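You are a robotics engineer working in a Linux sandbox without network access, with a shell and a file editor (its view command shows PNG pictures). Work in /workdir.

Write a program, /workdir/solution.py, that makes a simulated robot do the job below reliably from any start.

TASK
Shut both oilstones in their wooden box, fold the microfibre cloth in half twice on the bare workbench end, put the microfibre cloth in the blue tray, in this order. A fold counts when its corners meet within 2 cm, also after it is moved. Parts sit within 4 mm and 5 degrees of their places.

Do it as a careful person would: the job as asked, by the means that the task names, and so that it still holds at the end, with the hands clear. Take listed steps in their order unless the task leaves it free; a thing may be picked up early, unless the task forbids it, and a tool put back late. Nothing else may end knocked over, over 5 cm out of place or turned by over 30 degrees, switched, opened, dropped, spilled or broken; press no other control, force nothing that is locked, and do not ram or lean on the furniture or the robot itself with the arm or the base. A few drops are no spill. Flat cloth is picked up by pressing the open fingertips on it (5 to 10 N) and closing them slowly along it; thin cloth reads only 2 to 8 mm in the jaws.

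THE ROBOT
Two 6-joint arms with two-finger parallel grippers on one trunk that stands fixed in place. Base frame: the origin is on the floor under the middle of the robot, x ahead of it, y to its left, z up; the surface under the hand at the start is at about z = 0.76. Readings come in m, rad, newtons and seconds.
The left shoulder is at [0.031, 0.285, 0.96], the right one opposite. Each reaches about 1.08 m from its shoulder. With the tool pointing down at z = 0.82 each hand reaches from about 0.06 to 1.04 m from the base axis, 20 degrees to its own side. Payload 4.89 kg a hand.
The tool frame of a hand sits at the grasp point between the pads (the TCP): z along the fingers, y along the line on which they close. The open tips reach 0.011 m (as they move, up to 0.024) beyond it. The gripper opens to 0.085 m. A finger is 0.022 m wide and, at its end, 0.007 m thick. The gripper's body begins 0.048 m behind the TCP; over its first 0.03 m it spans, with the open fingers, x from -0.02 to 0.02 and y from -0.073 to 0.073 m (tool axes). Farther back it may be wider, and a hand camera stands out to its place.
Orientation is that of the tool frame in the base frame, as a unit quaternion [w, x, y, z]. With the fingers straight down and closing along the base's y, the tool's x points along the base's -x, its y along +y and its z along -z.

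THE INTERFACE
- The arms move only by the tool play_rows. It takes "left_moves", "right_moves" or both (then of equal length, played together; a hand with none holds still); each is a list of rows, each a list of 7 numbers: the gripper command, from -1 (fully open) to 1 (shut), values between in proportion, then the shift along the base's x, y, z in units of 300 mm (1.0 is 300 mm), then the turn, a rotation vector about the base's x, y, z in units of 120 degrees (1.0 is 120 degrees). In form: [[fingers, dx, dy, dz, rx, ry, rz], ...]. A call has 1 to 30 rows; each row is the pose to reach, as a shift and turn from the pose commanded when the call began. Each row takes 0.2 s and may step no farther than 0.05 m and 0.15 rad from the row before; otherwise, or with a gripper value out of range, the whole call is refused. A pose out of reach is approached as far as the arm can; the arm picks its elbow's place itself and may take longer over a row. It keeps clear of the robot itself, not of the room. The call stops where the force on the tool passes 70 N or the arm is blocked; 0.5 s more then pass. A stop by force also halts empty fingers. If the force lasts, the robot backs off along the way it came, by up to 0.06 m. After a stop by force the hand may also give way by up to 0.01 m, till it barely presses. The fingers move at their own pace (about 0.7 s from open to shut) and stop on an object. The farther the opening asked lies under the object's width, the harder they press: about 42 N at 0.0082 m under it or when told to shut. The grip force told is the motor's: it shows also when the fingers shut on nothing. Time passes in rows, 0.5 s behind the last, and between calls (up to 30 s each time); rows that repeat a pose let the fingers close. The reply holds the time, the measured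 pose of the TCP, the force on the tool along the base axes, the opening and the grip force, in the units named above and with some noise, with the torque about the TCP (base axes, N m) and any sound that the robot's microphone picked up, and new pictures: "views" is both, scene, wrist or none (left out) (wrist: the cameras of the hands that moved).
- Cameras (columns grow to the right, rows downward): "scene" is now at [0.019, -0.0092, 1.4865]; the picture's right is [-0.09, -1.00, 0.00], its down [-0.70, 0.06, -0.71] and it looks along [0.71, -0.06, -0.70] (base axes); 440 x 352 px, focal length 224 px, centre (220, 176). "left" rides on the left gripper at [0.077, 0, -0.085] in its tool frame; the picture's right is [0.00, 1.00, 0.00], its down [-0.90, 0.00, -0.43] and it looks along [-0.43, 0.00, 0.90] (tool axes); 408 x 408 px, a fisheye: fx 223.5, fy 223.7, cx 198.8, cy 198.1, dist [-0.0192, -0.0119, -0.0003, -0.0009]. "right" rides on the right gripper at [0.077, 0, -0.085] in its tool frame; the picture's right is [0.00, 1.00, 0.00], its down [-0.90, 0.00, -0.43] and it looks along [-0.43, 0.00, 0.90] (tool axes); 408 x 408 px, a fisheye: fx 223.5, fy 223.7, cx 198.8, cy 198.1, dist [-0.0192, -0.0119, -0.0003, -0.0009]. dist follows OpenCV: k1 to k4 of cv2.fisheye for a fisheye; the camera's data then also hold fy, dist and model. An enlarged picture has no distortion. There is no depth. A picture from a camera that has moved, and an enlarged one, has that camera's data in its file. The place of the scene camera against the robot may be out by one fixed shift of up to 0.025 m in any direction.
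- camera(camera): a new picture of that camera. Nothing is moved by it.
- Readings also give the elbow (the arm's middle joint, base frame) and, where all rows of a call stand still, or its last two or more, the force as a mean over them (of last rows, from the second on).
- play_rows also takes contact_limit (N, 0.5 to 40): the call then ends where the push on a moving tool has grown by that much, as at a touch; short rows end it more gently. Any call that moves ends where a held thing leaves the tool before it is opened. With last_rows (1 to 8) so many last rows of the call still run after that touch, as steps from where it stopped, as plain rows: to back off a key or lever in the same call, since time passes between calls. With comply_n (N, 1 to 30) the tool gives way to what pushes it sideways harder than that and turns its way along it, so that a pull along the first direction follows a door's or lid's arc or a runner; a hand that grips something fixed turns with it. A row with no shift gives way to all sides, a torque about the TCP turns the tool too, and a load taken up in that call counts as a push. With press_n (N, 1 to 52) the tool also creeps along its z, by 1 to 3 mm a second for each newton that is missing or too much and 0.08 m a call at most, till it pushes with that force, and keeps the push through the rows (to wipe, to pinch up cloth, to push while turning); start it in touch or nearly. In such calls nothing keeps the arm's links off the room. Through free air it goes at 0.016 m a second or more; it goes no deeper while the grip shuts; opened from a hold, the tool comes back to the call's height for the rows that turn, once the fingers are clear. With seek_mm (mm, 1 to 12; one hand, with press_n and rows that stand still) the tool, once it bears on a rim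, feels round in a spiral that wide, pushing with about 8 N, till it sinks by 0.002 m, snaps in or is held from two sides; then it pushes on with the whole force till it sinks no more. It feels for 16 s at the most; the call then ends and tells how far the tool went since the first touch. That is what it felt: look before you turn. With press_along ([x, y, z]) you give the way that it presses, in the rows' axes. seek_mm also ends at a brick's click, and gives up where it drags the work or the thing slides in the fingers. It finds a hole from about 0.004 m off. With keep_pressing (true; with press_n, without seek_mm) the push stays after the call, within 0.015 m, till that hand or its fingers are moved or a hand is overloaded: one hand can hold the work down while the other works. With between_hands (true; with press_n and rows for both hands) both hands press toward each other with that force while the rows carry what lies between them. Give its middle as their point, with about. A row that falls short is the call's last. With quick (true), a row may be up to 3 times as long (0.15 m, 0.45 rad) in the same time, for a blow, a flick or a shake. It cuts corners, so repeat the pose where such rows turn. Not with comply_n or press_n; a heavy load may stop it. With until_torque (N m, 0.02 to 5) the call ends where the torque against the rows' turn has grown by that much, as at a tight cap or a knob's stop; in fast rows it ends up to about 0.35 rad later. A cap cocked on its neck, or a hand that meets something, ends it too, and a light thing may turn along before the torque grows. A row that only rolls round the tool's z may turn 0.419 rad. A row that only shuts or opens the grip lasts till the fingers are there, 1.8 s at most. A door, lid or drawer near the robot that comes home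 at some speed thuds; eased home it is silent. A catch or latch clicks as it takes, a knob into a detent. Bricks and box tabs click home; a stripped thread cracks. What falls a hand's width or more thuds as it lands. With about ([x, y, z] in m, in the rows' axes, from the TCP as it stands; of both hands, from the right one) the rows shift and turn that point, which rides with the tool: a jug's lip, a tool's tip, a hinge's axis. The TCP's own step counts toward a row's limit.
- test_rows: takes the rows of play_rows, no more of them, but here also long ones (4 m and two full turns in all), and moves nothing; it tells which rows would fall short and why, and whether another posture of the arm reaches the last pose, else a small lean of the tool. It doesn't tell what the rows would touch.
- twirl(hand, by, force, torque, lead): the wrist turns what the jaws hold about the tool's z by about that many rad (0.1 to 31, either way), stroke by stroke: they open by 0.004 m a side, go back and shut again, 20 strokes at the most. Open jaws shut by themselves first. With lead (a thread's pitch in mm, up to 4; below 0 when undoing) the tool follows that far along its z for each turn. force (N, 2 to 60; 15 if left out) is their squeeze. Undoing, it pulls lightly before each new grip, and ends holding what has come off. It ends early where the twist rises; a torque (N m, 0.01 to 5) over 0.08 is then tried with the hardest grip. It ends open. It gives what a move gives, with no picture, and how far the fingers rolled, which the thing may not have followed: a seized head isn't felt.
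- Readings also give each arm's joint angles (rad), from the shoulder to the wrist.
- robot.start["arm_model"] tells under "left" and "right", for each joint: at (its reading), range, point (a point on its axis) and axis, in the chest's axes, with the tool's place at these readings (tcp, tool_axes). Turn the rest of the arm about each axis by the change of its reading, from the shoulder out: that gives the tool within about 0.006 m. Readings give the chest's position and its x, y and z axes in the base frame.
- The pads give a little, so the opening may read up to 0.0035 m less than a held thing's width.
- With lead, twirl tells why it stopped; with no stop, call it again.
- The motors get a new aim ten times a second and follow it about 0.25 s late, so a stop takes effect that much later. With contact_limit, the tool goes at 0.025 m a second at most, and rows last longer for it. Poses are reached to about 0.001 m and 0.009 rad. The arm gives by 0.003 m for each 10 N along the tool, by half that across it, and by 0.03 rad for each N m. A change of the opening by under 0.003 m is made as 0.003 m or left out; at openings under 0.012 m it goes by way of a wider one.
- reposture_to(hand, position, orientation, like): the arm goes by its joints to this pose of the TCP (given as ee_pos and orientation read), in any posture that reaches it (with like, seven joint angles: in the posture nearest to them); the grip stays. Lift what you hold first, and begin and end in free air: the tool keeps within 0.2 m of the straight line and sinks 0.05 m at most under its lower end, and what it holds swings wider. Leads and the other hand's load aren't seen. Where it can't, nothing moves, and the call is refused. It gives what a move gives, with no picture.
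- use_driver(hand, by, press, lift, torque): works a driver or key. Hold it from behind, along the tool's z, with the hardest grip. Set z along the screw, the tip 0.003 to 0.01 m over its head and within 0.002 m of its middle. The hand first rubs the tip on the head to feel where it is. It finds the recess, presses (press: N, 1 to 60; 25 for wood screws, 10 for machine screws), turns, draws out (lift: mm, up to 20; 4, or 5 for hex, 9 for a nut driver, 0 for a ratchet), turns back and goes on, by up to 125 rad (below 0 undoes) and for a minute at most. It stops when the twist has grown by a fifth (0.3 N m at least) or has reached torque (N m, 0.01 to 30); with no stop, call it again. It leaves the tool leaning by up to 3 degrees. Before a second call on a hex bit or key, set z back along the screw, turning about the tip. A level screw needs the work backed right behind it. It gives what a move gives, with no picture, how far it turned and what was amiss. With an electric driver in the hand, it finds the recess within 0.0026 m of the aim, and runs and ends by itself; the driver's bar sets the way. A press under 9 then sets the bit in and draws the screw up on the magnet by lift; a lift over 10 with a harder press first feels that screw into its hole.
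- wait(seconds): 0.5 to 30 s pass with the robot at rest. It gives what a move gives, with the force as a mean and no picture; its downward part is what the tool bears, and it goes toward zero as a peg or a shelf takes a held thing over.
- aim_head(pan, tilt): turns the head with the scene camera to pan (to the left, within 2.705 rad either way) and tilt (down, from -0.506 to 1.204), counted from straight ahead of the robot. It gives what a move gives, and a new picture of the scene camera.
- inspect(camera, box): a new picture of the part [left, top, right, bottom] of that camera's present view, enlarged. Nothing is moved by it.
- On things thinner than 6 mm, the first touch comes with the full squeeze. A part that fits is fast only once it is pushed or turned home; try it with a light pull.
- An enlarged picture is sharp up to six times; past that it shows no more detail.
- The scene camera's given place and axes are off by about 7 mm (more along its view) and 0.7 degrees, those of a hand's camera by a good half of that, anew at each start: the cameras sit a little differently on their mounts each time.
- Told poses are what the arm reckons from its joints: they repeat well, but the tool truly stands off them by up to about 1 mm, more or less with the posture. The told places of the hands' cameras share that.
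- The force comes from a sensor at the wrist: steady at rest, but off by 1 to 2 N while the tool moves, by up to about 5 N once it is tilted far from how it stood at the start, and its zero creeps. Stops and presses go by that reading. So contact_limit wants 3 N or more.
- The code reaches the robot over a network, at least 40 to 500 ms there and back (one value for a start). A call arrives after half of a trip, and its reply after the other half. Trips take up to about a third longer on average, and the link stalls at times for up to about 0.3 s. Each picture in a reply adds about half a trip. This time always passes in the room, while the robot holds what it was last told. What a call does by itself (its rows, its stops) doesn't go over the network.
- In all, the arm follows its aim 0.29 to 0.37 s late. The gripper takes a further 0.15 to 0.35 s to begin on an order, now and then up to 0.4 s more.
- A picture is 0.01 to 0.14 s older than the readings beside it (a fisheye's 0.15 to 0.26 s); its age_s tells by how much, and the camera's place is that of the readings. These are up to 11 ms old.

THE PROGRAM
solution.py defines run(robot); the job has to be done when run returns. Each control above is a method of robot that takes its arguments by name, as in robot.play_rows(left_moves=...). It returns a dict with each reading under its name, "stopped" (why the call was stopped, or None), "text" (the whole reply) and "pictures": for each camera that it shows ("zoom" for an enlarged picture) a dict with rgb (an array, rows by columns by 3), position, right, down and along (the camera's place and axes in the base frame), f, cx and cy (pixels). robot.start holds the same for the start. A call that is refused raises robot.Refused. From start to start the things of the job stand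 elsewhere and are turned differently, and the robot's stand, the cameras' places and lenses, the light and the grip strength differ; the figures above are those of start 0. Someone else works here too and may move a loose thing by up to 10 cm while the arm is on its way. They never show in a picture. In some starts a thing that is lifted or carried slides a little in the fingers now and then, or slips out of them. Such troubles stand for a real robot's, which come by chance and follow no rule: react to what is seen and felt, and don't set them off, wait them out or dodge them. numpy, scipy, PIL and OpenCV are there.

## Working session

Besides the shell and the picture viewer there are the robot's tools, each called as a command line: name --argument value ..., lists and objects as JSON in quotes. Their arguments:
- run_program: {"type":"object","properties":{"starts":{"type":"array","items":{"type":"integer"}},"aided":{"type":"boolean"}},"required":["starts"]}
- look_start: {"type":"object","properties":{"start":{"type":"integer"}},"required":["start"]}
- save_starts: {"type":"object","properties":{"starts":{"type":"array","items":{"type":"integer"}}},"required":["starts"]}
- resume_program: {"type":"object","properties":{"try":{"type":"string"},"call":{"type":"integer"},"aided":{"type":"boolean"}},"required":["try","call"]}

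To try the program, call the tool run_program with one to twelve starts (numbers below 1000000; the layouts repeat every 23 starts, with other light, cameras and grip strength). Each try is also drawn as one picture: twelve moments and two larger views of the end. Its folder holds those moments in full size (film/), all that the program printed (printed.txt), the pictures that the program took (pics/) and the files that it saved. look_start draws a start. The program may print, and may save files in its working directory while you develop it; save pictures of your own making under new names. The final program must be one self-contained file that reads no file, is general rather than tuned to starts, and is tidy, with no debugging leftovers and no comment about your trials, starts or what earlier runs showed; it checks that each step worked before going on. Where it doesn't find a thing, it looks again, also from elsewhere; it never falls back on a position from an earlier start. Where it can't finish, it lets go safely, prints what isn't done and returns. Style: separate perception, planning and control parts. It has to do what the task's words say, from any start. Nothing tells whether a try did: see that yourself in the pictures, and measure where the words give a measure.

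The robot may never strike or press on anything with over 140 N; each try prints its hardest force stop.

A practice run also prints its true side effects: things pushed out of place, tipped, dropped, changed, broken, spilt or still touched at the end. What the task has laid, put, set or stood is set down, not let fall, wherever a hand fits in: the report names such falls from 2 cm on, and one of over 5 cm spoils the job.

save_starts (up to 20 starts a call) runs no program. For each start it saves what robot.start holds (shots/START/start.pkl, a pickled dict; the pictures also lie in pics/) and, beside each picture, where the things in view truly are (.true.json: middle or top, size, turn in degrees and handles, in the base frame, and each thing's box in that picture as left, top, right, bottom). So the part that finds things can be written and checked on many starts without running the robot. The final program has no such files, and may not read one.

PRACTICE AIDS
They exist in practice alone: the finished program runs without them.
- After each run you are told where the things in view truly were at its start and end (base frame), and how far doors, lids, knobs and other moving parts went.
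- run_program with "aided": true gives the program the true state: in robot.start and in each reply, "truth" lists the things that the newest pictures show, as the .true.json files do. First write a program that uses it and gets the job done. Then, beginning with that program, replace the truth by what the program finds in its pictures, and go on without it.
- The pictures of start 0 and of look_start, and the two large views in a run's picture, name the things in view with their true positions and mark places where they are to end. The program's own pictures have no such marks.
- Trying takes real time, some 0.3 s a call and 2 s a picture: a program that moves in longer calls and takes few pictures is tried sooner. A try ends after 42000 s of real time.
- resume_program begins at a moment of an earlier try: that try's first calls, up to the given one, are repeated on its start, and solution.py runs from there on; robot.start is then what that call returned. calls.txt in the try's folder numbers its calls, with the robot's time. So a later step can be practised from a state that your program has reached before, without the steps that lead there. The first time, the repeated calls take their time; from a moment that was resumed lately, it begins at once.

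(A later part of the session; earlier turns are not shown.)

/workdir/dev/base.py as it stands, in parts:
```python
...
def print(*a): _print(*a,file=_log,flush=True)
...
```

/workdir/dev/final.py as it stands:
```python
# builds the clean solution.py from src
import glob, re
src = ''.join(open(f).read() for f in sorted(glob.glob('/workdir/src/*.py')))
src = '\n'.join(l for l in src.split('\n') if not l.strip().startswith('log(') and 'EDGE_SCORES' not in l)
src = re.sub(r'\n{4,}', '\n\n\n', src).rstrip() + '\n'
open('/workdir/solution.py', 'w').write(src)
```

```bash
cd /workdir && python dev/final.py && python -c "import solution" && wc solution.py && (python -m pyflakes solution.py 2>&1 | head; awk 'length>130{print FILENAME": "FNR": "length}' solution.py) ; sed -n 160,560p solution.py
```

```text
 1317  8154 66501 solution.py
python3.13: No module named pyflakes
solution.py: 1247: 131
    return float(np.interp(opening, [0.02, 0.04, 0.054, 0.07, OPEN], [0.0238, 0.0223, 0.0198, 0.0159, 0.0107]))


# ================================================================ perception

@dataclass
class Calibration:
    """What has been learned about a camera: how it truly sits, and the colour in which it shows the bench."""
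    mount: tuple = (0.0,) * 6
    wood: tuple = (0.0,) * 3


class View:
    """One picture, with the camera that took it and the blocks that stand in its way."""

    def __init__(self, picture, calibration=Calibration(), blocks=()):
        self.picture = picture
        self.calibration = calibration
        self.blocks = list(blocks)
        self.rgb = np.asarray(picture["rgb"], np.float32)
        self.told = np.eye(4)
        self.told[:3] = np.transpose([picture[key] for key in ("right", "down", "along", "position")])
        self.pose = self.told @ transform(calibration.mount[:3], calibration.mount[3:])
        self.eye = self.pose[:3, 3]

    def behind(self, *blocks):
        return View(self.picture, self.calibration, self.blocks + list(blocks))

    def pixels(self, points):
        """Where points show in the picture; far outside it if they don't."""
        picture = self.picture
        x, y, z = np.moveaxis((points - self.eye) @ self.pose[:3, :3], -1, 0)
        radius = np.hypot(x, y) + 1e-12
        angle = np.arctan2(radius, z)
        if picture.get("model") == "fisheye":
            spread = np.where(angle < 0.98, angle * np.polyval([*picture["dist"][::-1], 1.0], angle ** 2), 100.0)
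        else:
            spread = np.tan(np.minimum(angle, 1.5))
        return np.stack([picture["cx"] - 0.5 + picture["f"] * x * spread / radius,
                         picture["cy"] - 0.5 + picture.get("fy", picture["f"]) * y * spread / radius], -1)

    def sees(self, points):
        height, width = self.rgb.shape[:2]
        u, v = np.moveaxis(self.pixels(points), -1, 0)
        seen = (u > 1) & (v > 1) & (u < width - 2) & (v < height - 2)
        for pose, low, high in self.blocks:
            into = np.linalg.inv(pose)
            eye = apply(into, self.eye)
            rays = apply(into, points) - eye + 1e-12
            a, b = (low - eye) / rays, (high - eye) / rays
            enter, leave = np.minimum(a, b).max(-1), np.maximum(a, b).min(-1)
            seen &= ~((enter < leave) & (enter > 0) & (enter < 1))
        return seen

    def sample(self, pixels):
        pixels = pixels.astype(np.float32)
        return cv2.remap(self.rgb, pixels[..., 0], pixels[..., 1], cv2.INTER_LINEAR, borderMode=cv2.BORDER_REPLICATE)

    def tints(self, rgb):
        """Red over green and green over blue, in logarithms, against the bench: the same in sun and shade."""
        return -np.diff(np.log(rgb + 4.0) - self.calibration.wood)

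    def off_tint(self, rgb, tint=(0.0, 0.0)):
        """How far colours are from a tint, which strong light washes out toward white."""
        colour = np.exp(np.add(self.calibration.wood, (tint[0], 0.0, -tint[1])))
        darkest = np.minimum(rgb.min(-1) + 4.0, 0.96 * WHITE)
        light = darkest / (1 - (darkest / WHITE) ** 5) ** 0.2 / colour[rgb.argmin(-1)]
        full = light[..., None] * colour
        own = self.tints(full / (1 + (full / WHITE) ** 5) ** 0.2 - 4.0)
        tints = self.tints(rgb)
        depth = (tints * own).sum(-1) / ((own ** 2).sum(-1) + 1e-9)
        return np.linalg.norm(tints - depth.clip(0.7, 1.3)[..., None] * own, axis=-1)


class Map:
    """A level square of the world as a view shows it; rows run along x, columns along y."""

    def __init__(self, view, centre, height, size, step):
        self.step = step
        self.origin = np.array([centre[0] - size / 2, centre[1] - size / 2, height])
        cells = np.arange(round(size / step) + 1)
        self.points = self.place(np.stack(np.meshgrid(cells, cells, indexing="ij"), -1))
        self.rgb = view.sample(view.pixels(self.points))
        self.seen = view.sees(self.points)
        self.view = view

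    def off_tint(self, tint=(0.0, 0.0)):
        return self.view.off_tint(cv2.GaussianBlur(self.rgb, (0, 0), 0.8), tint)

    def place(self, cells):
        cells = np.asarray(cells, float)
        return self.origin + self.step * np.concatenate([cells, np.zeros_like(cells[..., :1])], -1)


def gripper_blocks(tool, opening):
    """Rough blocks around the body and the fingers of a gripper."""
    inner, tip = opening / 2, fingertip(opening)
    blocks = [((-0.040, -0.066, -0.10), (0.038, 0.066, -0.067))]
    for low, high in (((-0.012, inner - 0.001, tip - 0.040), (0.012, inner + 0.010, tip + 0.001)),
                      ((-0.015, inner + 0.004, tip - 0.055), (0.015, inner + 0.022, tip - 0.018)),
                      ((-0.021, inner + 0.001, -0.07), (0.021, inner + 0.034, tip - 0.040)),
                      ((-0.021, inner / 2 + 0.002, -0.07), (0.021, 0.075, -0.044)),
                      ((-0.021, 0.0, -0.07), (0.021, 0.075, -0.055))):
        blocks += [(low, high), ((low[0], -high[1], low[2]), (high[0], -low[1], high[2]))]
    return [(tool, np.array(low), np.array(high)) for low, high in blocks]


def part_block(part, pose, margin=0.002):
    half = np.array([part.size[0] / 2, part.size[1] / 2, 0.0])
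    return pose, -half - margin, half + part.size[2] * UP + margin


def grain(area):
    """The fine pattern of a map, freed from light and shade."""
    grey = np.log(area.rgb.mean(-1) + 8.0)
    fine = cv2.GaussianBlur(grey, (0, 0), 1.0) - cv2.GaussianBlur(grey, (0, 0), 4.0)
    return fine / np.sqrt(cv2.GaussianBlur(fine ** 2, (0, 0), 8.0) + 1e-4)


def peak_of(scores):
    """The top of a grid of scores, between the cells, and its sharpness as a matrix; None at the border."""
    i, j = np.unravel_index(scores.argmax(), scores.shape)
    if min(i, j) < 1 or max(i, j) > len(scores) - 2:
        return None
    near = scores[i - 1:i + 2, j - 1:j + 2]
    slope = np.array([near[2, 1] - near[0, 1], near[1, 2] - near[1, 0]]) / 2
    mixed = (near[0, 0] + near[2, 2] - near[0, 2] - near[2, 0]) / 4
    bend = -np.array([[np.diff(near[:, 1], 2)[0], mixed], [mixed, np.diff(near[1], 2)[0]]])
    if np.linalg.eigvalsh(bend)[0] < 1e-3:
        return None
    return np.array([i, j]) + np.linalg.solve(bend, slope), np.linalg.cholesky(bend).T


def matching_spots(first, second, reach, half=16):
    """Spots where two maps of the bare bench show the same grain: (in one, in the other, weight)."""
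    patterns = grain(first), grain(second)
    bare = [area.seen & (area.off_tint() < 0.2) for area in (first, second)]
    usable = cv2.erode((bare[0] & bare[1]).astype(np.uint8), np.ones((2 * half + 1,) * 2))
    far = half + reach
    for i, j in product(range(far, len(usable) - far, half), repeat=2):
        if usable[i, j]:
            scores = cv2.matchTemplate(patterns[1][i - far:i + far + 1, j - far:j + far + 1],
                                       patterns[0][i - half:i + half + 1, j - half:j + half + 1], cv2.TM_CCOEFF_NORMED)
            peak = peak_of(scores) if scores.max() > 0.6 else None
            if peak:
                yield first.place((i, j)), second.place(peak[0] + (i, j) - reach), peak[1]


def bench_colour(views, centre):
    """The colour of the bench, in logarithms: the warmest one that covers much of it, taken out of the glare."""
    maps = [Map(view, centre, BENCH, 0.6, 0.005) for view in views]
    colours = np.log(np.concatenate([area.rgb[area.seen] for area in maps]) + 4.0)
    warmth = colours[:, 0] - colours[:, 2]
    wood = colours[abs(warmth - np.percentile(warmth, 82)) < 0.1]
    return np.median(wood[wood[:, 0] <= max(np.log(0.75 * WHITE), np.percentile(wood[:, 0], 15))], axis=0)


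def calibrate(views):
    """Learn about a hand's camera from views of the bench: it sits so that they agree. None if too few spots match."""
    mount = np.zeros(6)
    centre = np.mean([view.eye for view in views], axis=0)
    wood = bench_colour(views, centre)
    for step, reach in ((0.002, 10), (0.0012, 4)):
        views = [View(view.picture, Calibration(mount, wood), view.blocks) for view in views]
        maps = [Map(view, centre, BENCH, 0.55, step) for view in views]
        pairs, rays, weights = [], [], []
        for a, b in combinations(range(len(views)), 2):
            for here, there, weight in matching_spots(maps[a], maps[b], reach):
                pairs.append((a, b))
                rays.append([(spot - views[k].eye) @ views[k].pose[:3, :3] for k, spot in ((a, here), (b, there))])
                weights.append(weight)
        if len(pairs) < 40:
            return None
        rays, weights, told = np.array(rays), np.array(weights), np.array([view.told for view in views])[np.array(pairs)]

        def misses(guess):
            poses = told @ transform(guess[:3], guess[3:])
            eyes, ways = poses[..., :3, 3], np.einsum("...ij,...j", poses[..., :3, :3], rays)
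            spots = eyes + ways * (BENCH - eyes[..., 2:]) / ways[..., 2:]
            apart = np.einsum("...ij,...j", weights, (spots[:, 0] - spots[:, 1])[:, :2])
            return np.append(apart / 0.0002, guess / np.repeat([0.01, 0.02], 3))

        for loss in ("soft_l1", "cauchy"):
            mount = least_squares(misses, mount, loss=loss, x_scale=0.001).x
    return Calibration(mount, wood)


def bell(value, width):
    return np.exp(-0.5 * (value / width) ** 2)


def block_edges(middle, size, count=20):
    """Points along the twelve edges of a block, each with the normals of the two faces that meet there."""
    for along, first, second in ((0, 1, 2), (1, 0, 2), (2, 0, 1)):
        steps = np.linspace(-0.41, 0.41, count // 4 if along == 2 else count)[:, None] * size[along] * np.eye(3)[along]
        for a, b in product((-1, 1), repeat=2):
            normals = a * np.eye(3)[first], b * np.eye(3)[second]
            yield middle + steps + sum(normals) * np.array(size) / 2, normals


def visible_edges(part, eye):
    """Points on the edges of a part that face an eye, in the part's frame: (points, directions, on the outline)."""
    edges = []
    for points, normals in block_edges(part.size[2] / 2 * UP, part.size):
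        back, front = sorted(normals, key=lambda normal: (eye - points[0]) @ normal)
        away, toward = (eye - points[0]) @ back, (eye - points[0]) @ front
        if away > 0:
            edges += [(points[2 * k::4] - part.bevel * normals[k], np.cross(back, front), False) for k in (0, 1)]
        elif toward > 0:
            bulge = unit(toward * back - away * front) - back - front
            edges.append((points + part.bevel * bulge, np.cross(back, front), True))
    for middle, length, width, floor in part.pockets:
        centre = np.array([middle, 0.0, (floor + part.size[2]) / 2])
        for points, normals in block_edges(centre, (length, width, part.size[2] - floor), 12):
            at_rim = points + (eye - points) * (part.size[2] - points[:, 2:]) / (eye[2] - points[:, 2:])
            open_to_eye = (abs(at_rim - centre)[:, :2] < (length / 2 - 0.002, width / 2 - 0.002)).all(-1)
            edges.append((points if normals[1][2] > 0 else points[open_to_eye], np.cross(*normals), False))
    counts = [len(edge[0]) for edge in edges]
    points, directions, outer = zip(*edges)
    return np.concatenate(points), np.repeat(directions, counts, axis=0), np.repeat(outer, counts)


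def edge_marks(view, part, points, directions, outer, reach, count=6):
    """Across each edge point of a part: (the normal in the picture, offsets of edges there, their strengths).

    An edge of the outline counts fully where the part's tint ends at it, any other where the tint goes on."""
    pixels = view.pixels(points)
    tangents = view.pixels(points + 0.001 * directions) - pixels
    normals = tangents[:, ::-1] * (1, -1) / (np.linalg.norm(tangents, axis=1, keepdims=True) + 1e-9)
    offsets = np.arange(-reach - 2, reach + 2.1, 0.5)
    lines = pixels[:, None] + offsets[:, None] * normals[:, None]
    profile = np.mean([view.sample(lines + k * normals[:, None, ::-1] * (1, -1)) for k in (-2.4, -1.2, 0, 1.2, 2.4)], axis=0)
    slope = ndimage.gaussian_filter1d(profile, 1.4, axis=1, order=1) / (ndimage.gaussian_filter1d(profile, 4.0, axis=1) + 12.0)
    strength = 2 * np.hypot(slope.mean(-1), 1.5 * (slope[..., 0] - slope[..., 2]))
    before, here, after = strength[:, :-2], strength[:, 1:-1], strength[:, 2:]
    places = offsets[1:-1] + 0.25 * np.clip((after - before) / (2 * here - before - after + 1e-9), -1, 1)
    strength = np.where((here > before) & (here >= after), here ** 2 / (here ** 2 + 0.06 ** 2), 0.0)
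    off = np.pad(view.off_tint(ndimage.gaussian_filter1d(profile, 1.5, axis=1), part.tint), ((0, 0), (5, 5)), "edge")
    inside, outside = off[:, :-12], off[:, 12:]
    ending = bell(inside, 0.2) * np.clip((outside - inside) / 0.08, 0, 1)
    strength *= 0.5 + 0.5 * np.where(outer[:, None], ending, bell(np.maximum(inside, outside), 0.15))
    best = np.argsort(-strength, axis=1)[:, :count]
    return normals, np.take_along_axis(places, best, 1), np.take_along_axis(strength, best, 1)


def shown_edges(view, part, pose, load):
    """For a part and for each one seated in it: it, and its edges that a view can see, in the first part's frame."""
    eye = apply(np.linalg.inv(pose), view.eye)
    for solid in (part, *load):
        seat = np.zeros(3) if solid is part else np.array(solid.seat)
        points, directions, outer = visible_edges(solid, eye - seat)
        others = [part_block(other, seat_in(pose, other)) for other in load if other is not solid]
        keep = view.behind(*others).sees(apply(pose, points + seat))
        if solid is not part:
            keep &= points[:, 2] + seat[2] > part.size[2] + 0.002
        if keep.any():
            yield solid, points[keep] + seat, directions[keep], outer[keep]


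def best_change(rates, offsets, strengths, guesses, drift):
    """From many guesses, the change of a pose that puts most model points on edges: (change, share of the points)."""
    def support(changes, width):
        return strengths * bell(offsets - (changes @ rates.T)[..., None], width)

    for width, kept in ((2.2, 100), (1.5, 60), (1.0, 20), (1.0, 5), (0.7, 2), (0.7, 1), (0.7, 1)):
        weights = support(guesses, width)
        weights = weights[np.argsort(0.01 * ((drift + guesses) ** 2).sum(-1) - weights.max(-1).mean(-1))[:kept]] / 2
        stiffness = np.einsum("gn,ni,nj->gij", weights.sum(-1), rates, rates, optimize=True) + np.eye(6)
        guesses = np.linalg.solve(stiffness, ((weights * offsets).sum(-1) @ rates - drift)[..., None])[..., 0]
    return guesses[0], support(guesses, 1.0).max(-1).mean()


def fit_edges(view, part, pose, spread, load=()):
    """Move a part, with those seated in it, till its edges lie on edges of a picture: (pose, share that do).

    The spread tells how far off the pose may be, as shifts and turns about the part's middle."""
    middle, drift = transform(part.size[2] / 2 * UP), np.zeros(6)

    def moved(change):
        return pose @ middle @ transform(*np.split((drift + change) * spread, 2)) @ np.linalg.inv(middle)

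    for tries, scatter in ((1000, 1.3), (200, 0.5), (1, 0.0)):
        now, marks = moved(0), []
        for solid, points, directions, outer in shown_edges(view, part, now, load):
            flow = np.stack([view.pixels(apply(moved(0.01 * axis), points)) - view.pixels(apply(now, points))
                             for axis in np.eye(6)], -1).clip(-1, 1) / 0.01
            reach = np.clip(2.5 * scatter * np.linalg.norm(flow, axis=(1, 2)).mean(), 5, 30)
            normals, offsets, strengths = edge_marks(view, solid, apply(now, points), directions @ now[:3, :3].T, outer, reach)
            marks.append((np.einsum("ni,nij->nj", normals, flow), offsets, strengths))
        if sum(len(mark[0]) for mark in marks) < 25:
            return pose, 0.0
        guesses = scatter * np.random.default_rng(0).normal(size=(tries, 6)) * np.linspace(0, 1, tries)[:, None] ** 0.3
        change, share = best_change(*map(np.concatenate, zip(*marks)), guesses, drift)
        drift = drift + change
    return moved(0), share


def patches(view, part, centre, span, contrast=0.2):
    """Places where a view shows a patch of a part's size and tint with some contrast, best first."""
    step = max(min(part.size[:2]) / 24, 0.003)
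    area = Map(view, centre, BENCH + part.size[2] / 2, span + part.size[0], step)
    like = ((bell(area.off_tint(part.tint), 0.09) - 0.4 * bell(area.off_tint(), 0.05) - 0.3) * area.seen).astype(np.float32)
    half = np.array(part.size[:2]) / 2
    reach = int(np.hypot(*half) / step) + 5
    grid = np.stack(np.meshgrid(*[np.arange(-reach, reach + 1) * step] * 2, indexing="ij"), -1)
    yaws, scores = np.radians(np.arange(0, 180, 5)), []
    for yaw in yaws:
        beyond = (abs(grid @ flat_pose((0, 0, 0), yaw)[:2, :2]) - half).max(-1) / step
        inside, around = (beyond < 0) & (beyond > -8), (beyond > 1) & (beyond < 4)
        scores.append(cv2.filter2D(like, -1, inside / inside.sum() - around / around.sum(), borderType=cv2.BORDER_CONSTANT))
    best, turn = np.max(scores, axis=0), np.argmax(scores, axis=0)
    tops = np.argwhere((best == ndimage.maximum_filter(best, 9)) & (best > contrast))
    return [flat_pose(area.place((i, j)) - part.size[2] / 2 * UP, yaws[turn[i, j]])
            for i, j in sorted(tops, key=lambda top: -best[tuple(top)])]


def fit_lying(view, part, guess, load=(), spread=0.006):
    return fit_edges(view, part, guess, spread * np.array([1, 1, 0, 0, 0, 2 / part.size[0]]), load)


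def fit_leaning(view, part, guess):
    """Fit a part that may have come to rest on something."""
    spread = (0.006, 0.006, 0.005, 0.12, 0.012 / part.size[0], 0.012 / part.size[0])
    return fit_edges(view, part, fit_edges(view, part, shifted(guess, 0.008 * UP), spread)[0], np.array(spread) / 2)


def fit_held(view, part, guess):
    """Fit a part in the fingers, where it may have slid or swung."""
    return fit_edges(view, part, guess, (0.004, 0.0005, 0.005, 0.003, 0.08, 0.003))


def guesses(view, part, centre, span, load=()):
    """Poses on the bench, in a square about a centre, at which a view may show a part with its load."""
    marker = LID if LID in load else LONG_STONE if LONG_STONE in load else part
    offset = np.eye(4) if marker is part else transform((-marker.seat[0], 0.0, 0.0))
    return [pose @ transform(turn=turn * UP) @ offset
            for pose in patches(view, marker, centre, span)[:4] for turn in {0.0, part.mistakable}]


def edge_strength(view, points):
    """Along rows of points, 1 mm apart, that lead out of the cloth: how much each looks like its edge.

    Light and shade hardly change a tint, so the edge is the first step in tint on the way out.
    The steps are complex numbers, so that those of a true edge add up and those of the grain cancel."""
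    rgb = cv2.GaussianBlur(view.sample(view.pixels(points)), (0, 0), 1.0)
    tints, off = view.tints(rgb) @ (1, 1j), view.off_tint(rgb, CLOTH.tint)
    step = ndimage.gaussian_filter1d(tints, 1.5, axis=1, order=1)
    strayed = np.pad(abs(tints[:, 14:] - tints[:, :-14]), ((0, 0), (14, 0)))
    within = bell(np.roll(off + 0.5 * np.maximum.accumulate(strayed, axis=1), 4, axis=1), 0.1)
    leaving = np.roll(off, -4, axis=1) > np.roll(off, 4, axis=1)
    seen = ndimage.minimum_filter1d(view.sees(points), 9, axis=1, mode="constant")
    return step / np.hypot(abs(step), 0.025) * within * leaving * seen


def cloth_edge(view, start, way, outward, reach):
    """The likeliest straight edge of the cloth from near a point along a way: (a point of it, its way, its strength)."""
    steps, offsets = np.arange(0.010, 0.085, 0.002), np.arange(-reach - 0.006, reach + 0.006, 0.001)
    strength = edge_strength(view, start + steps[:, None, None] * way + offsets[:, None] * outward)
    rows, columns = np.indices(strength.shape)
    slopes, rises = np.linspace(-0.3, 0.3, 31), (steps[:, None] - steps.mean()) / 0.001
    scores = [ndimage.map_coordinates(strength, [rows, columns + slope * rises], order=1).mean(0) for slope in slopes]
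    scores = abs(ndimage.gaussian_filter(scores, 1.0)) * bell(slopes, 0.6)[:, None]
    i, j = np.unravel_index(scores.argmax(), scores.shape)
    return start + steps.mean() * way + offsets[j] * outward, unit(way + slopes[i] * outward), scores[i, j]


def cloth_corner(view, corners, index, evidence):
    """Where one of the cloth's corners truly is, given all four roughly; None if its edges show too weakly."""
    corner = corners[index]
    ways = [unit(corners[(index + side) % 4] - corner) for side in (1, -1)]
    for reach in (0.030, 0.008):
        edges = [cloth_edge(view, corner, way, side * np.cross(way, UP), reach) for way, side in zip(ways, (1, -1))]
        (first, second), ways, strengths = zip(*edges)
        if min(strengths) < evidence:
            return None
        corner = first + ways[0] * np.cross(second - first, ways[1])[2] / np.cross(*ways)[2]
    return corner


def misshape(shape, corners):
    """By how much the sides and diagonals of an outline differ from those of a shape."""
    return abs(pdist(corners) - pdist(corners_of(shape, np.eye(4)))).max()


def cloth_outline(view, shape, last, span):
    """The corners of the cloth, if a view shows it in a given shape somewhere around its last pose; else None.

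    Where glare swallows one corner the other three will do, if they fit the shape more closely."""
    period, outlines = np.pi / 2 if shape.size[0] == shape.size[1] else np.pi, []
    for pose in (*patches(view, shape, last[:3, 3], span)[:2], last):
        rough = corners_of(shape, flat_pose((*pose[:2, 3], BENCH), nearest_angle(yaw_of(pose), yaw_of(last), period)))
        found = [cloth_corner(view, rough, index, 0.12) for index in range(4)]
        corners = np.array([np.full(3, np.nan) if corner is None else corner for corner in found])
        outlines.append((misshape(shape, corners), corners))
        for index in range(4):
            completed = corners.copy()
            completed[index] = corners[index - 1] - corners[index - 2] + corners[index - 3]
            outlines.append((misshape(shape, completed) + 0.01, completed))
    return min((outline for outline in outlines if outline[0] < 0.024), key=lambda outline: outline[0], default=(0, None))[1]
```

```bash
cd /workdir && sed -n 560,800p solution.py | cut -c1-140 | awk '/^class Rig/{exit} {print}' | sed -n 1,115p
```

```text
# ================================================================ planning

def route(poses, step):
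    """Tool poses along straight legs through the given ones, no more than a step apart."""
    stops = [tool_coordinates(pose) for pose in poses]
    path = []
    for start, end in zip(stops, stops[1:]):
        change = end - start
        count = int(max(np.linalg.norm(change[:3]) / step, np.linalg.norm(change[3:]) / 0.13)) + 1
        for k in range(1, count + 1):
            at = start + change * k / count
            path.append(tool_pose(at[:3], at[3], at[4:]))
    return path


class Arm:
    """What an arm can reach, and how far its wrist stands out to the side."""

    def __init__(self, start, hand):
        model = start["arm_model"][hand]
        points, axes = np.array(model["point"]), np.array(model["axis"])
        links = points[3] - points[1], points[4] - points[3]
        self.side = SIDE[hand]
        self.shoulder = np.array(start["chest position"]) + points[0]
        self.length = sum(np.linalg.norm(np.cross(link, axes[1])) for link in links)
        self.offset = (points[6] - points[0]) @ axes[1]
        self.wrist_length = abs((points[6] - points[5]) @ axes[5])
        self.hand_length = abs((np.array(model["tcp"]) - points[5]) @ axes[6])
        self.known_free = self.side * self.wrist(tool_pose(start[f"{hand}_ee_pos"], 0.0))[1]

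    def outward(self, point):
        return bearing(point - self.shoulder)

    def wrist(self, pose):
        """Where the forearm ends for a pose of the tool."""
        flange = pose[:3, 3] - self.hand_length * pose[:3, 2]
        pan = self.outward(flange) - np.arcsin(self.offset / max(np.hypot(*(flange - self.shoulder)[:2]), 0.2))
        across = direction(pan + np.pi / 2)
        return flange - self.offset * across - self.wrist_length * unit(np.cross(pose[:3, 2], across))

    def spare(self, pose):
        """By how much the arm stays short of being straight."""
        return self.length - np.linalg.norm(self.wrist(pose) - self.shoulder)

    def sticks_out(self, pose):
        """How much farther to the side, where a wall may be, the wrist is than it has to be or has been."""
        upright = self.side * self.wrist(tool_pose(pose[:3, 3], 0.0))[1]
        return max(self.side * self.wrist(pose)[1] - max(upright, self.known_free), 0.0)

    def leaning(self, pose, lean, about):
        return turned(pose, lean * direction(self.outward(about) - np.pi / 2), about)

    def lean_needed(self, pose, about, spare):
        for lean in np.radians(np.arange(0.0, 45.0, 0.5)):
            if self.spare(self.leaning(pose, lean, about)) >= spare:
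                return lean
        raise Trouble("it lies out of reach")

    def within(self, pose, about=None, spare=0.006):
        """The pose, leaning outward about a point no more than the arm needs to get there."""
        about = pose[:3, 3] if about is None else about
        return self.leaning(pose, self.lean_needed(pose, about, spare), about)


def hold_on(part, lean):
    """The tool's pose in the frame of a part that it holds across the width, leaning along the length."""
    tips = (part.size[2] - part.grip_depth + 0.011 * np.sin(lean)) * UP
    return turned(tool_pose(tips + fingertip(part.size[1]) * UP, 0.0), (0.0, -lean, 0.0), tips)


def awkwardness(arm, tool):
    """A cost for having the tool at a pose where it should not have to lean any further."""
    point = tool[:3, 3]
    twist = abs(tool_coordinates(tool)[3] - arm.outward(point))
    return (5 * arm.lean_needed(tool, point, 0.003) + 40 * arm.sticks_out(tool)
            + 0.02 * twist + 10 * max(twist - 2.2, 0.0))


def plan_hold(arm, part, source, target):
    """Which way round to take a part and to put it down, and how to hold it: (source, target, hold)."""
    def cost(choice):
        start, end, lean = choice
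        hold = hold_on(part, lean)
        return lean + awkwardness(arm, start @ hold) + awkwardness(arm, shifted(end @ hold, 0.015 * UP))

    start, end, lean = min(product(both_ways(source), both_ways(target), np.radians(range(0, 18, 2))), key=cost)
    return start, end, hold_on(part, lean)


def viewpoint(arm, point, height, yaw):
    """The tool's pose that has its camera at a height over the bench, with a point in the clear part of the picture."""
    position = np.array([*point[:2], BENCH + height - CAMERA[2]]) + (CAMERA[0] - 0.12 * height) * direction(yaw)
    return arm.within(tool_pose(position, yaw), spare=0.015)


def search_views(arm, point, yaw, height):
    """Where to look for a thing from, and how widely: straight above, then higher, then from around."""
    yield viewpoint(arm, point, height, yaw), 1.5 * height
    yield viewpoint(arm, point, height + 0.10, 0.0), 0.6
    for dx, dy, turn in ((-0.10, 0.10, 0.5), (0.08, 0.12, -0.5), (-0.12, 0.0, 0.0), (0.0, 0.0, 1.2)):
        yield viewpoint(arm, point + (dx, -arm.side * dy, 0.0), height + 0.04, -arm.side * turn), 0.7


def calibration_poses(arm, centre):
    """Poses over a point, or as near to it as is handy, that differ in place, height and yaw."""
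    centre = centre - max(np.hypot(*(centre - arm.shoulder)[:2]) - 0.78, 0.0) * direction(arm.outward(centre))
    return [arm.within(tool_pose((centre[0] + dx, centre[1] + arm.side * dy, BENCH + 0.16 + dz), -arm.side * yaw))
            for dx, dy, dz, yaw in ((0.0, 0.06, 0.08, 0.0), (0.02, -0.02, 0.0, 1.2),
                                    (0.10, -0.04, 0.05, 0.0), (0.02, 0.04, 0.0, -1.2))]


@dataclass(frozen=True)
class Grip:
    """Where a hand takes the cloth for a fold."""
```

```bash
cd /workdir && n=$(grep -n "= the job\|^class Workbench" solution.py | head -1 | cut -d: -f1); sed -n "$n,\$p" solution.py | awk '/^class Folding/{exit} {print}'
```

```text
# ================================================================ the job

class Workbench:
    """What is known of the things on the bench, and how to find out."""

    def __init__(self, rig):
        self.rig = rig
        self.poses = {}
        self.load = ()      # the parts that are seated in the box

    def floor(self, part, point):
        """The height of what lies under a part at a point."""
        if part not in (TRAY, BOX):
            if overlaps(BOX, self.poses[BOX], point):
                return BENCH + (STACK if self.load and part is LID else BOX.size[2])
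            if overlaps(TRAY, self.poses[TRAY], point):
                return TRAY_FLOOR
        return BENCH

    def wide_views(self, point):
        """Views of the bench around a point: from the head, from each hand held high, and with the head turned."""
        rig = self.rig
        yield rig.look("scene")
        for hand in reversed(HANDS):
            rig.park(*HANDS)
            yield rig.look_from(hand, viewpoint(rig.arms[hand], point, 0.45, 0.0))
        rig.park(*HANDS)
        for pan in (0.0, -0.4, 0.4):
            rig.robot.aim_head(pan=pan, tilt=0.72)
            yield rig.look("scene")

    def overview(self):
        """Find the tray and the cloth roughly."""
        ahead = np.array([0.72, -0.05, BENCH])
        for view in self.wide_views(ahead):
            view = View(view.picture, Calibration(wood=bench_colour([view], ahead)), view.blocks)
            trays, cloths = patches(view, TRAY, ahead, 0.8, 0.4), patches(view, CLOTH, ahead, 0.6, 0.55)
            if trays and cloths:
                return trays[0], cloths[0]
        raise Trouble("the tray and the cloth are not to be seen")

    def survey(self):
        """Learn where things are, and how the right hand's camera sits."""
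        self.poses[TRAY], cloth = self.overview()
        self.poses[CLOTH] = flat_pose(cloth[:3, 3], 0.0)
        self.rig.park("left")
        self.calibrate("right")
        self.poses[BOX] = flat_pose(self.between() + (0.10, 0.0, 0.0), 0.0)
        self.locate(BOX, 0.33)
        self.locate(BOX)
        self.poses.update({part: self.poses[TRAY] for part in (LONG_STONE, SHORT_STONE, LID)})

    def between(self):
        """A point of the bench between the tray and the cloth."""
        return 0.55 * self.poses[TRAY][:3, 3] + 0.45 * self.poses[CLOTH][:3, 3]

    def calibrate(self, hand):
        views = []
        for back in (0.05, 0.10):
            views += [self.rig.look_from(hand, pose)
                      for pose in calibration_poses(self.rig.arms[hand], self.between() - (back, 0.0, 0.0))]
            calibration = calibrate(views)
            if calibration:
                self.rig.calibrations[hand] = calibration
                return
        raise Trouble(f"the bench shows too little grain to check the {hand} camera by")

    def spot(self, view, part, span=0.24, leaning=False, expected=False):
        """Look for a part in a view, at its last place and around it. True if it is there.

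        Less evidence will do for a part that is just where it is expected."""
        last, load = self.poses[part], self.load if part is BOX else ()
        starts = [flat_pose((*pose[:2, 3], self.floor(part, pose[:3, 3])), yaw_of(pose))
                  for pose in (last, *guesses(view, part, last[:3, 3], span, load))
                  if not load or pose[:3, 0] @ last[:3, 0] > 0]
        fits = [(*fit_lying(view, part, start, load), 0.0) for start in starts]
        if expected:
            fits.append((*fit_lying(view, part, last, load, 0.002), 0.1))
        if leaning:
            fits += [(*fit_leaning(view, part, start), -0.1) for start in (last, *starts)]
        pose, share, credit = max(fits, key=lambda fit: fit[1] + fit[2])
        if share + 1.5 * credit < part.evidence:
            return False
        if part is TRAY:
            pose = flat_pose(pose[:3, 3], nearest_angle(yaw_of(pose), yaw_of(last), np.pi / 2))
        self.poses[part] = pose
        return True

    def locate(self, part, height=0.20, leaning=False):
        """Go and find a part, from several sides if need be. Gives the view that shows it."""
        arm, point = self.rig.arms["right"], self.poses[part][:3, 3]
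        yaw = nearest_angle(yaw_of(self.poses[part]), arm.outward(point), np.pi) if part is BOX else 0.0
        for pose, span in search_views(arm, point, yaw, height):
            view = self.rig.look_from("right", pose)
            if self.spot(view, part, span, leaning):
                return view
        raise Trouble(f"the {part.name} is not to be seen")

    def outline(self, hand, *shapes):
        """Go and find the cloth in one of some shapes, with the other hand's camera if need be: (shape, corners)."""
        found = self.search_cloth(hand, shapes)
        if not found:
            other, = set(HANDS) - {hand}
            self.rig.park(hand)
            found = self.search_cloth(other, shapes)
            self.rig.park(other)
        if not found:
            raise Trouble("the cloth is not to be seen lying flat or neatly folded")
        self.poses[CLOTH] = pose_of(found[1])
        return found

    def search_cloth(self, hand, shapes):
        last, height = self.poses[CLOTH], 0.20 + max(shapes[0].size) / 2
        for pose, span in search_views(self.rig.arms[hand], last[:3, 3], 0.0, height):
            view = self.rig.look_from(hand, pose)
            for shape in shapes:
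                corners = cloth_outline(view, shape, last, span)
                if corners is not None:
                    return shape, corners
        return None


class Packing:
    """The right hand puts the stones in the box and the lid on it."""
    hand = "right"

    def __init__(self, rig, bench):
        self.rig, self.bench, self.arm = rig, bench, rig.arms[self.hand]
        self.homes = {}     # where each part lay at first, in the frame of the tray

    def pack(self, part):
        trouble = None
        for attempt in range(6):
            try:
                self.bring(part, attempt)
                if self.is_seated(part):
                    return
            except Trouble as latest:
                trouble = latest
        raise trouble or Trouble(f"the {part.name} does not stay in its place")

    def bring(self, part, attempt):
        seat, hold = self.take(part, attempt)
        try:
            self.put_in(part, seat, hold)
        except Trouble:
            if self.holds(part):
                self.put_back(part, hold)
            raise
        finally:
            self.bench.poses[part] = self.rig.tool(self.hand) @ np.linalg.inv(hold)
            self.rig.withdraw([self.hand], part.size[1] + 0.014)

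    def holds(self, part):
        return abs(self.rig.width(self.hand) - part.size[1]) < 0.005

    def carry(self, part, *poses, step=0.025):
        stopped = self.rig.move(self.hand, *poses, step=step, settle=1)
        if stopped or not self.holds(part):
            raise Trouble(f"the {part.name} was lost or held up on its way")

    def over(self, pose, hold):
        """The tool's pose that holds a part level over a pose, just clear of all else on the bench."""
        level = flat_pose((*pose[:2, 3], max(CARRY_HEIGHT, pose[2, 3] + 0.02)), yaw_of(pose))
        return self.arm.within(level @ hold)

    def lift(self, part, hold):
        tool = self.rig.aims[self.hand]
        rise = max(CARRY_HEIGHT - (tool @ np.linalg.inv(hold))[2, 3], 0.0)
        self.carry(part, self.arm.within(shifted(tool, rise * UP)), step=0.012)

    def approach(self, part, leaning):
        """Find a part, and stand over it with open fingers: (its pose, its seat, the hold)."""
        rig, bench = self.rig, self.bench
        for _ in range(4):
            view = bench.locate(TRAY, 0.28)
            if not (overlaps(TRAY, bench.poses[TRAY], bench.poses[part][:3, 3]) and bench.spot(view, part, 0.3, leaning)):
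                bench.locate(part, 0.22, leaning)
            source, seat, hold = plan_hold(self.arm, part, bench.poses[part], seat_in(bench.poses[BOX], part))
            rig.travel({self.hand: self.arm.within(shifted(source @ hold, 0.045 * UP))}, OPEN)
            found = bench.spot(rig.look(self.hand), part, 0.24, leaning, expected=True)
            if found and np.linalg.norm((bench.poses[part] - source)[:3, 3]) < 0.012:
                return turned_like(bench.poses[part], source), seat, hold
        raise Trouble(f"the {part.name} does not stay in one place")

    def take(self, part, attempt):
        """Grip a part where it lies: (its seat, the hold)."""
        rig = self.rig
        source, seat, hold = self.approach(part, attempt > 0)
        self.homes.setdefault(part, np.linalg.inv(self.bench.poses[TRAY]) @ source)
        grip, opening = self.arm.within(source @ hold, spare=0.002), part.size[1] + (0.02, 0.01)[attempt % 2]
        rig.move(self.hand, shifted(grip, 0.025 * UP), opening=opening, settle=1)
        rig.feel(self.hand, grip, 6)
        if rig.tool(self.hand)[2, 3] - grip[2, 3] < 0.006:
            rig.set_jaws([self.hand], 0.0)
            if self.holds(part):
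                return seat, np.linalg.inv(source) @ rig.tool(self.hand)
        rig.withdraw([self.hand], opening)
        raise Trouble(f"the fingers did not get hold of the {part.name}")

    def take_aim(self, part, seat, hold):
        """Hold a part beside the box and measure both in one picture: (seat, hold)."""
        rig, bench = self.rig, self.bench
        misses = 0
        for _ in range(8):
            box = turned_like(bench.poses[BOX], seat)
            near = -np.sign(box[:3, 1] @ direction(self.arm.outward(box[:3, 3])))
            along, aside = ((0.03, 0.075), (0.03, -0.075), (0.09, 0.04), (-0.06, -0.04))[misses % 4]
            self.carry(part, self.over(box @ transform((along, near * aside, 0.0)), hold))
            view, tool = rig.look(self.hand), rig.tool(self.hand)
            held, share = fit_held(view, part, tool @ np.linalg.inv(hold))
            if share < 0.3:
                raise Trouble(f"the {part.name} does not sit right in the fingers")
            hold = np.linalg.inv(held) @ tool
            if not bench.spot(view.behind(part_block(part, held)), BOX, 0.3, expected=True):
                misses += 1
            elif np.linalg.norm((turned_like(bench.poses[BOX], box) - box)[:2, [0, 3]] * (0.1, 1.0)) < 0.015:
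                return turned_like(seat_in(bench.poses[BOX], part), seat), hold
            else:
                misses = 0
        raise Trouble("the box is not where it was")

    def put_in(self, part, seat, hold):
        """Bring a part over its seat and lower it, aiming anew if it does not go in."""
        for _ in range(3):
            self.lift(part, hold)
            seat, hold = self.take_aim(part, seat, hold)
            start = self.arm.within(shifted(seat @ hold, DROP * UP), about=seat[:3, 3] + 0.012 * UP, spare=0.002)
            tips = apply(seat @ hold, fingertip(part.size[1]) * UP)
            if tilt_of(start @ np.linalg.inv(hold)) > 0.07 or tips[2] < BENCH + BOX.size[2] - 0.002:
                raise Trouble(f"the {part.name} cannot go in the way it is held")
            self.carry(part, self.over(seat, hold), start, step=0.015)
            if self.lower(part, seat, start):
                return
        raise Trouble(f"the {part.name} does not go home")

    def lower(self, part, seat, start):
        """Feel a part down into its seat, trying a little to each side where it meets the rim. True if it is home."""
        def gap_left(above, force):
            self.rig.feel(self.hand, shifted(above, -(DROP + 0.010) * UP), force)
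            if not self.holds(part):
                raise Trouble(f"the {part.name} slipped out of the fingers")
            return self.rig.tool(self.hand)[2, 3] - start[2, 3] + DROP

        outward = direction(self.arm.outward(seat[:3, 3]))
        sides = sorted((sign * seat[:3, axis] for axis in (0, 1) for sign in (1, -1)), key=lambda side: side @ outward)
        for side in (np.zeros(3), *sides):
            above = shifted(start, 0.0012 * side)
            if side.any():
                self.carry(part, above, step=0.006)
            if gap_left(above, 5) < 0.0075:
                return abs(gap_left(above, 12)) < 0.004
        return False

    def put_back(self, part, hold):
        home = turned_like(self.bench.poses[TRAY] @ self.homes[part], self.rig.tool(self.hand) @ np.linalg.inv(hold))
        self.lift(part, hold)
        self.carry(part, self.over(home, hold))
        self.rig.feel(self.hand, self.arm.within(shifted(home @ hold, -0.015 * UP), spare=0.002), 5)

    def is_seated(self, part):
        """Look whether a part sits in its place."""
        bench = self.bench
        box, load = bench.poses[BOX], (LID,) if part is LID else (*bench.load, part)
        yaw = nearest_angle(yaw_of(box), self.arm.outward(box[:3, 3]), np.pi)
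        for turn in (0.6, -0.6):
            view = self.rig.look_from(self.hand, viewpoint(self.arm, box[:3, 3], 0.20, yaw + turn))
            box, share = fit_lying(view, BOX, box, load)
            pose, own = fit_lying(view, part, seat_in(box, part), spread=0.003)
            off = np.linalg.inv(seat_in(box, part)) @ pose
            if min(share, own) > 0.45 and np.linalg.norm(off[:3, 3]) < 0.004 and abs(yaw_of(off)) < np.radians(5):
                bench.poses[BOX], bench.load = box, load
                return True
        return False
```

```bash
cd /workdir && cat > dev/lint.py <<'EOF'
import ast,re,collections
src=open('/workdir/solution.py').read(); tree=ast.parse(src)
words=collections.Counter()
for n in ast.walk(tree):
    if isinstance(n,ast.Name) and isinstance(n.ctx,ast.Load): words[n.id]+=1
    if isinstance(n,ast.Attribute) and isinstance(n.ctx,ast.Load): words[n.attr]+=1
defs=[]
for n in ast.walk(tree):
    if isinstance(n,(ast.FunctionDef,ast.ClassDef)): defs.append(n.name)
    if isinstance(n,(ast.Import,ast.ImportFrom)): defs+= [a.asname or a.name for a in n.names]
    if isinstance(n,ast.Name) and isinstance(n.ctx,ast.Store): defs.append(n.id)
    if isinstance(n,ast.Attribute) and isinstance(n.ctx,ast.Store): defs.append(n.attr)
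print('unused',sorted({d for d in defs if not words[d]}))
top={n.name for n in tree.body if isinstance(n,(ast.FunctionDef,ast.ClassDef))}
for f in ast.walk(tree):
    if isinstance(f,ast.FunctionDef):
        loads={n.id for n in ast.walk(f) if isinstance(n,ast.Name) and isinstance(n.ctx,ast.Load)}
        stores={n.id for n in ast.walk(f) if isinstance(n,ast.Name) and isinstance(n.ctx,ast.Store)}|{a.arg for a in f.args.args}
        if stores-loads-{'_','self'}: print('unused local',f.name,stores-loads-{'_','self'})
        if stores&top: print('shadows',f.name,stores&top)
for i,l in enumerate(src.split('\n'),1):
    if len(l)>120: print(i,len(l),l.strip()[:60])
print([w for w in ('truth','log(','open(','pickle','start0','TODO','debug') if re.search(r'(?<![\w.])'+re.escape(w),src)])
EOF
python dev/lint.py
```

```text
unused ['TRAY_RIM', '_', '__init__', 'run']
shadows best_change {'guesses'}
shadows fit_edges {'guesses'}
333 121 rays, weights, told = np.array(rays), np.array(weights), np.
391 125 profile = np.mean([view.sample(lines + k * normals[:, None, 
392 127 slope = ndimage.gaussian_filter1d(profile, 1.4, axis=1, orde
447 127 normals, offsets, strengths = edge_marks(view, solid, apply(
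461 124 like = ((bell(area.off_tint(part.tint), 0.09) - 0.4 * bell(a
469 124 scores.append(cv2.filter2D(like, -1, inside / inside.sum() -
515 121 """The likeliest straight edge of the cloth from near a poin
558 125 return min((outline for outline in outlines if outline[0] < 
756 122 leads = np.linspace(0.065, 0.052, len(middles))     # of the
794 124 rows = {f"{hand}_moves": [self.row(self.aims[hand], *stop) f
860 126 self.move_together({hand: [self.arms[hand].within(shifted(se
864 121 self.travel({hand: tool_pose((0.5, SIDE[hand] * 0.33, BENCH 
1060 122 if not (overlaps(TRAY, bench.poses[TRAY], bench.poses[part][
1235 128 self.rig.travel({grip.hand: fold_pose(fold, grip, yaw, corne
1247 131 if not self.carry({hand: route([aims[hand], shifted(aims[han
1259 127 return {grip.hand: arch(starts[grip.hand], fold_pose(fold, g
[]
```

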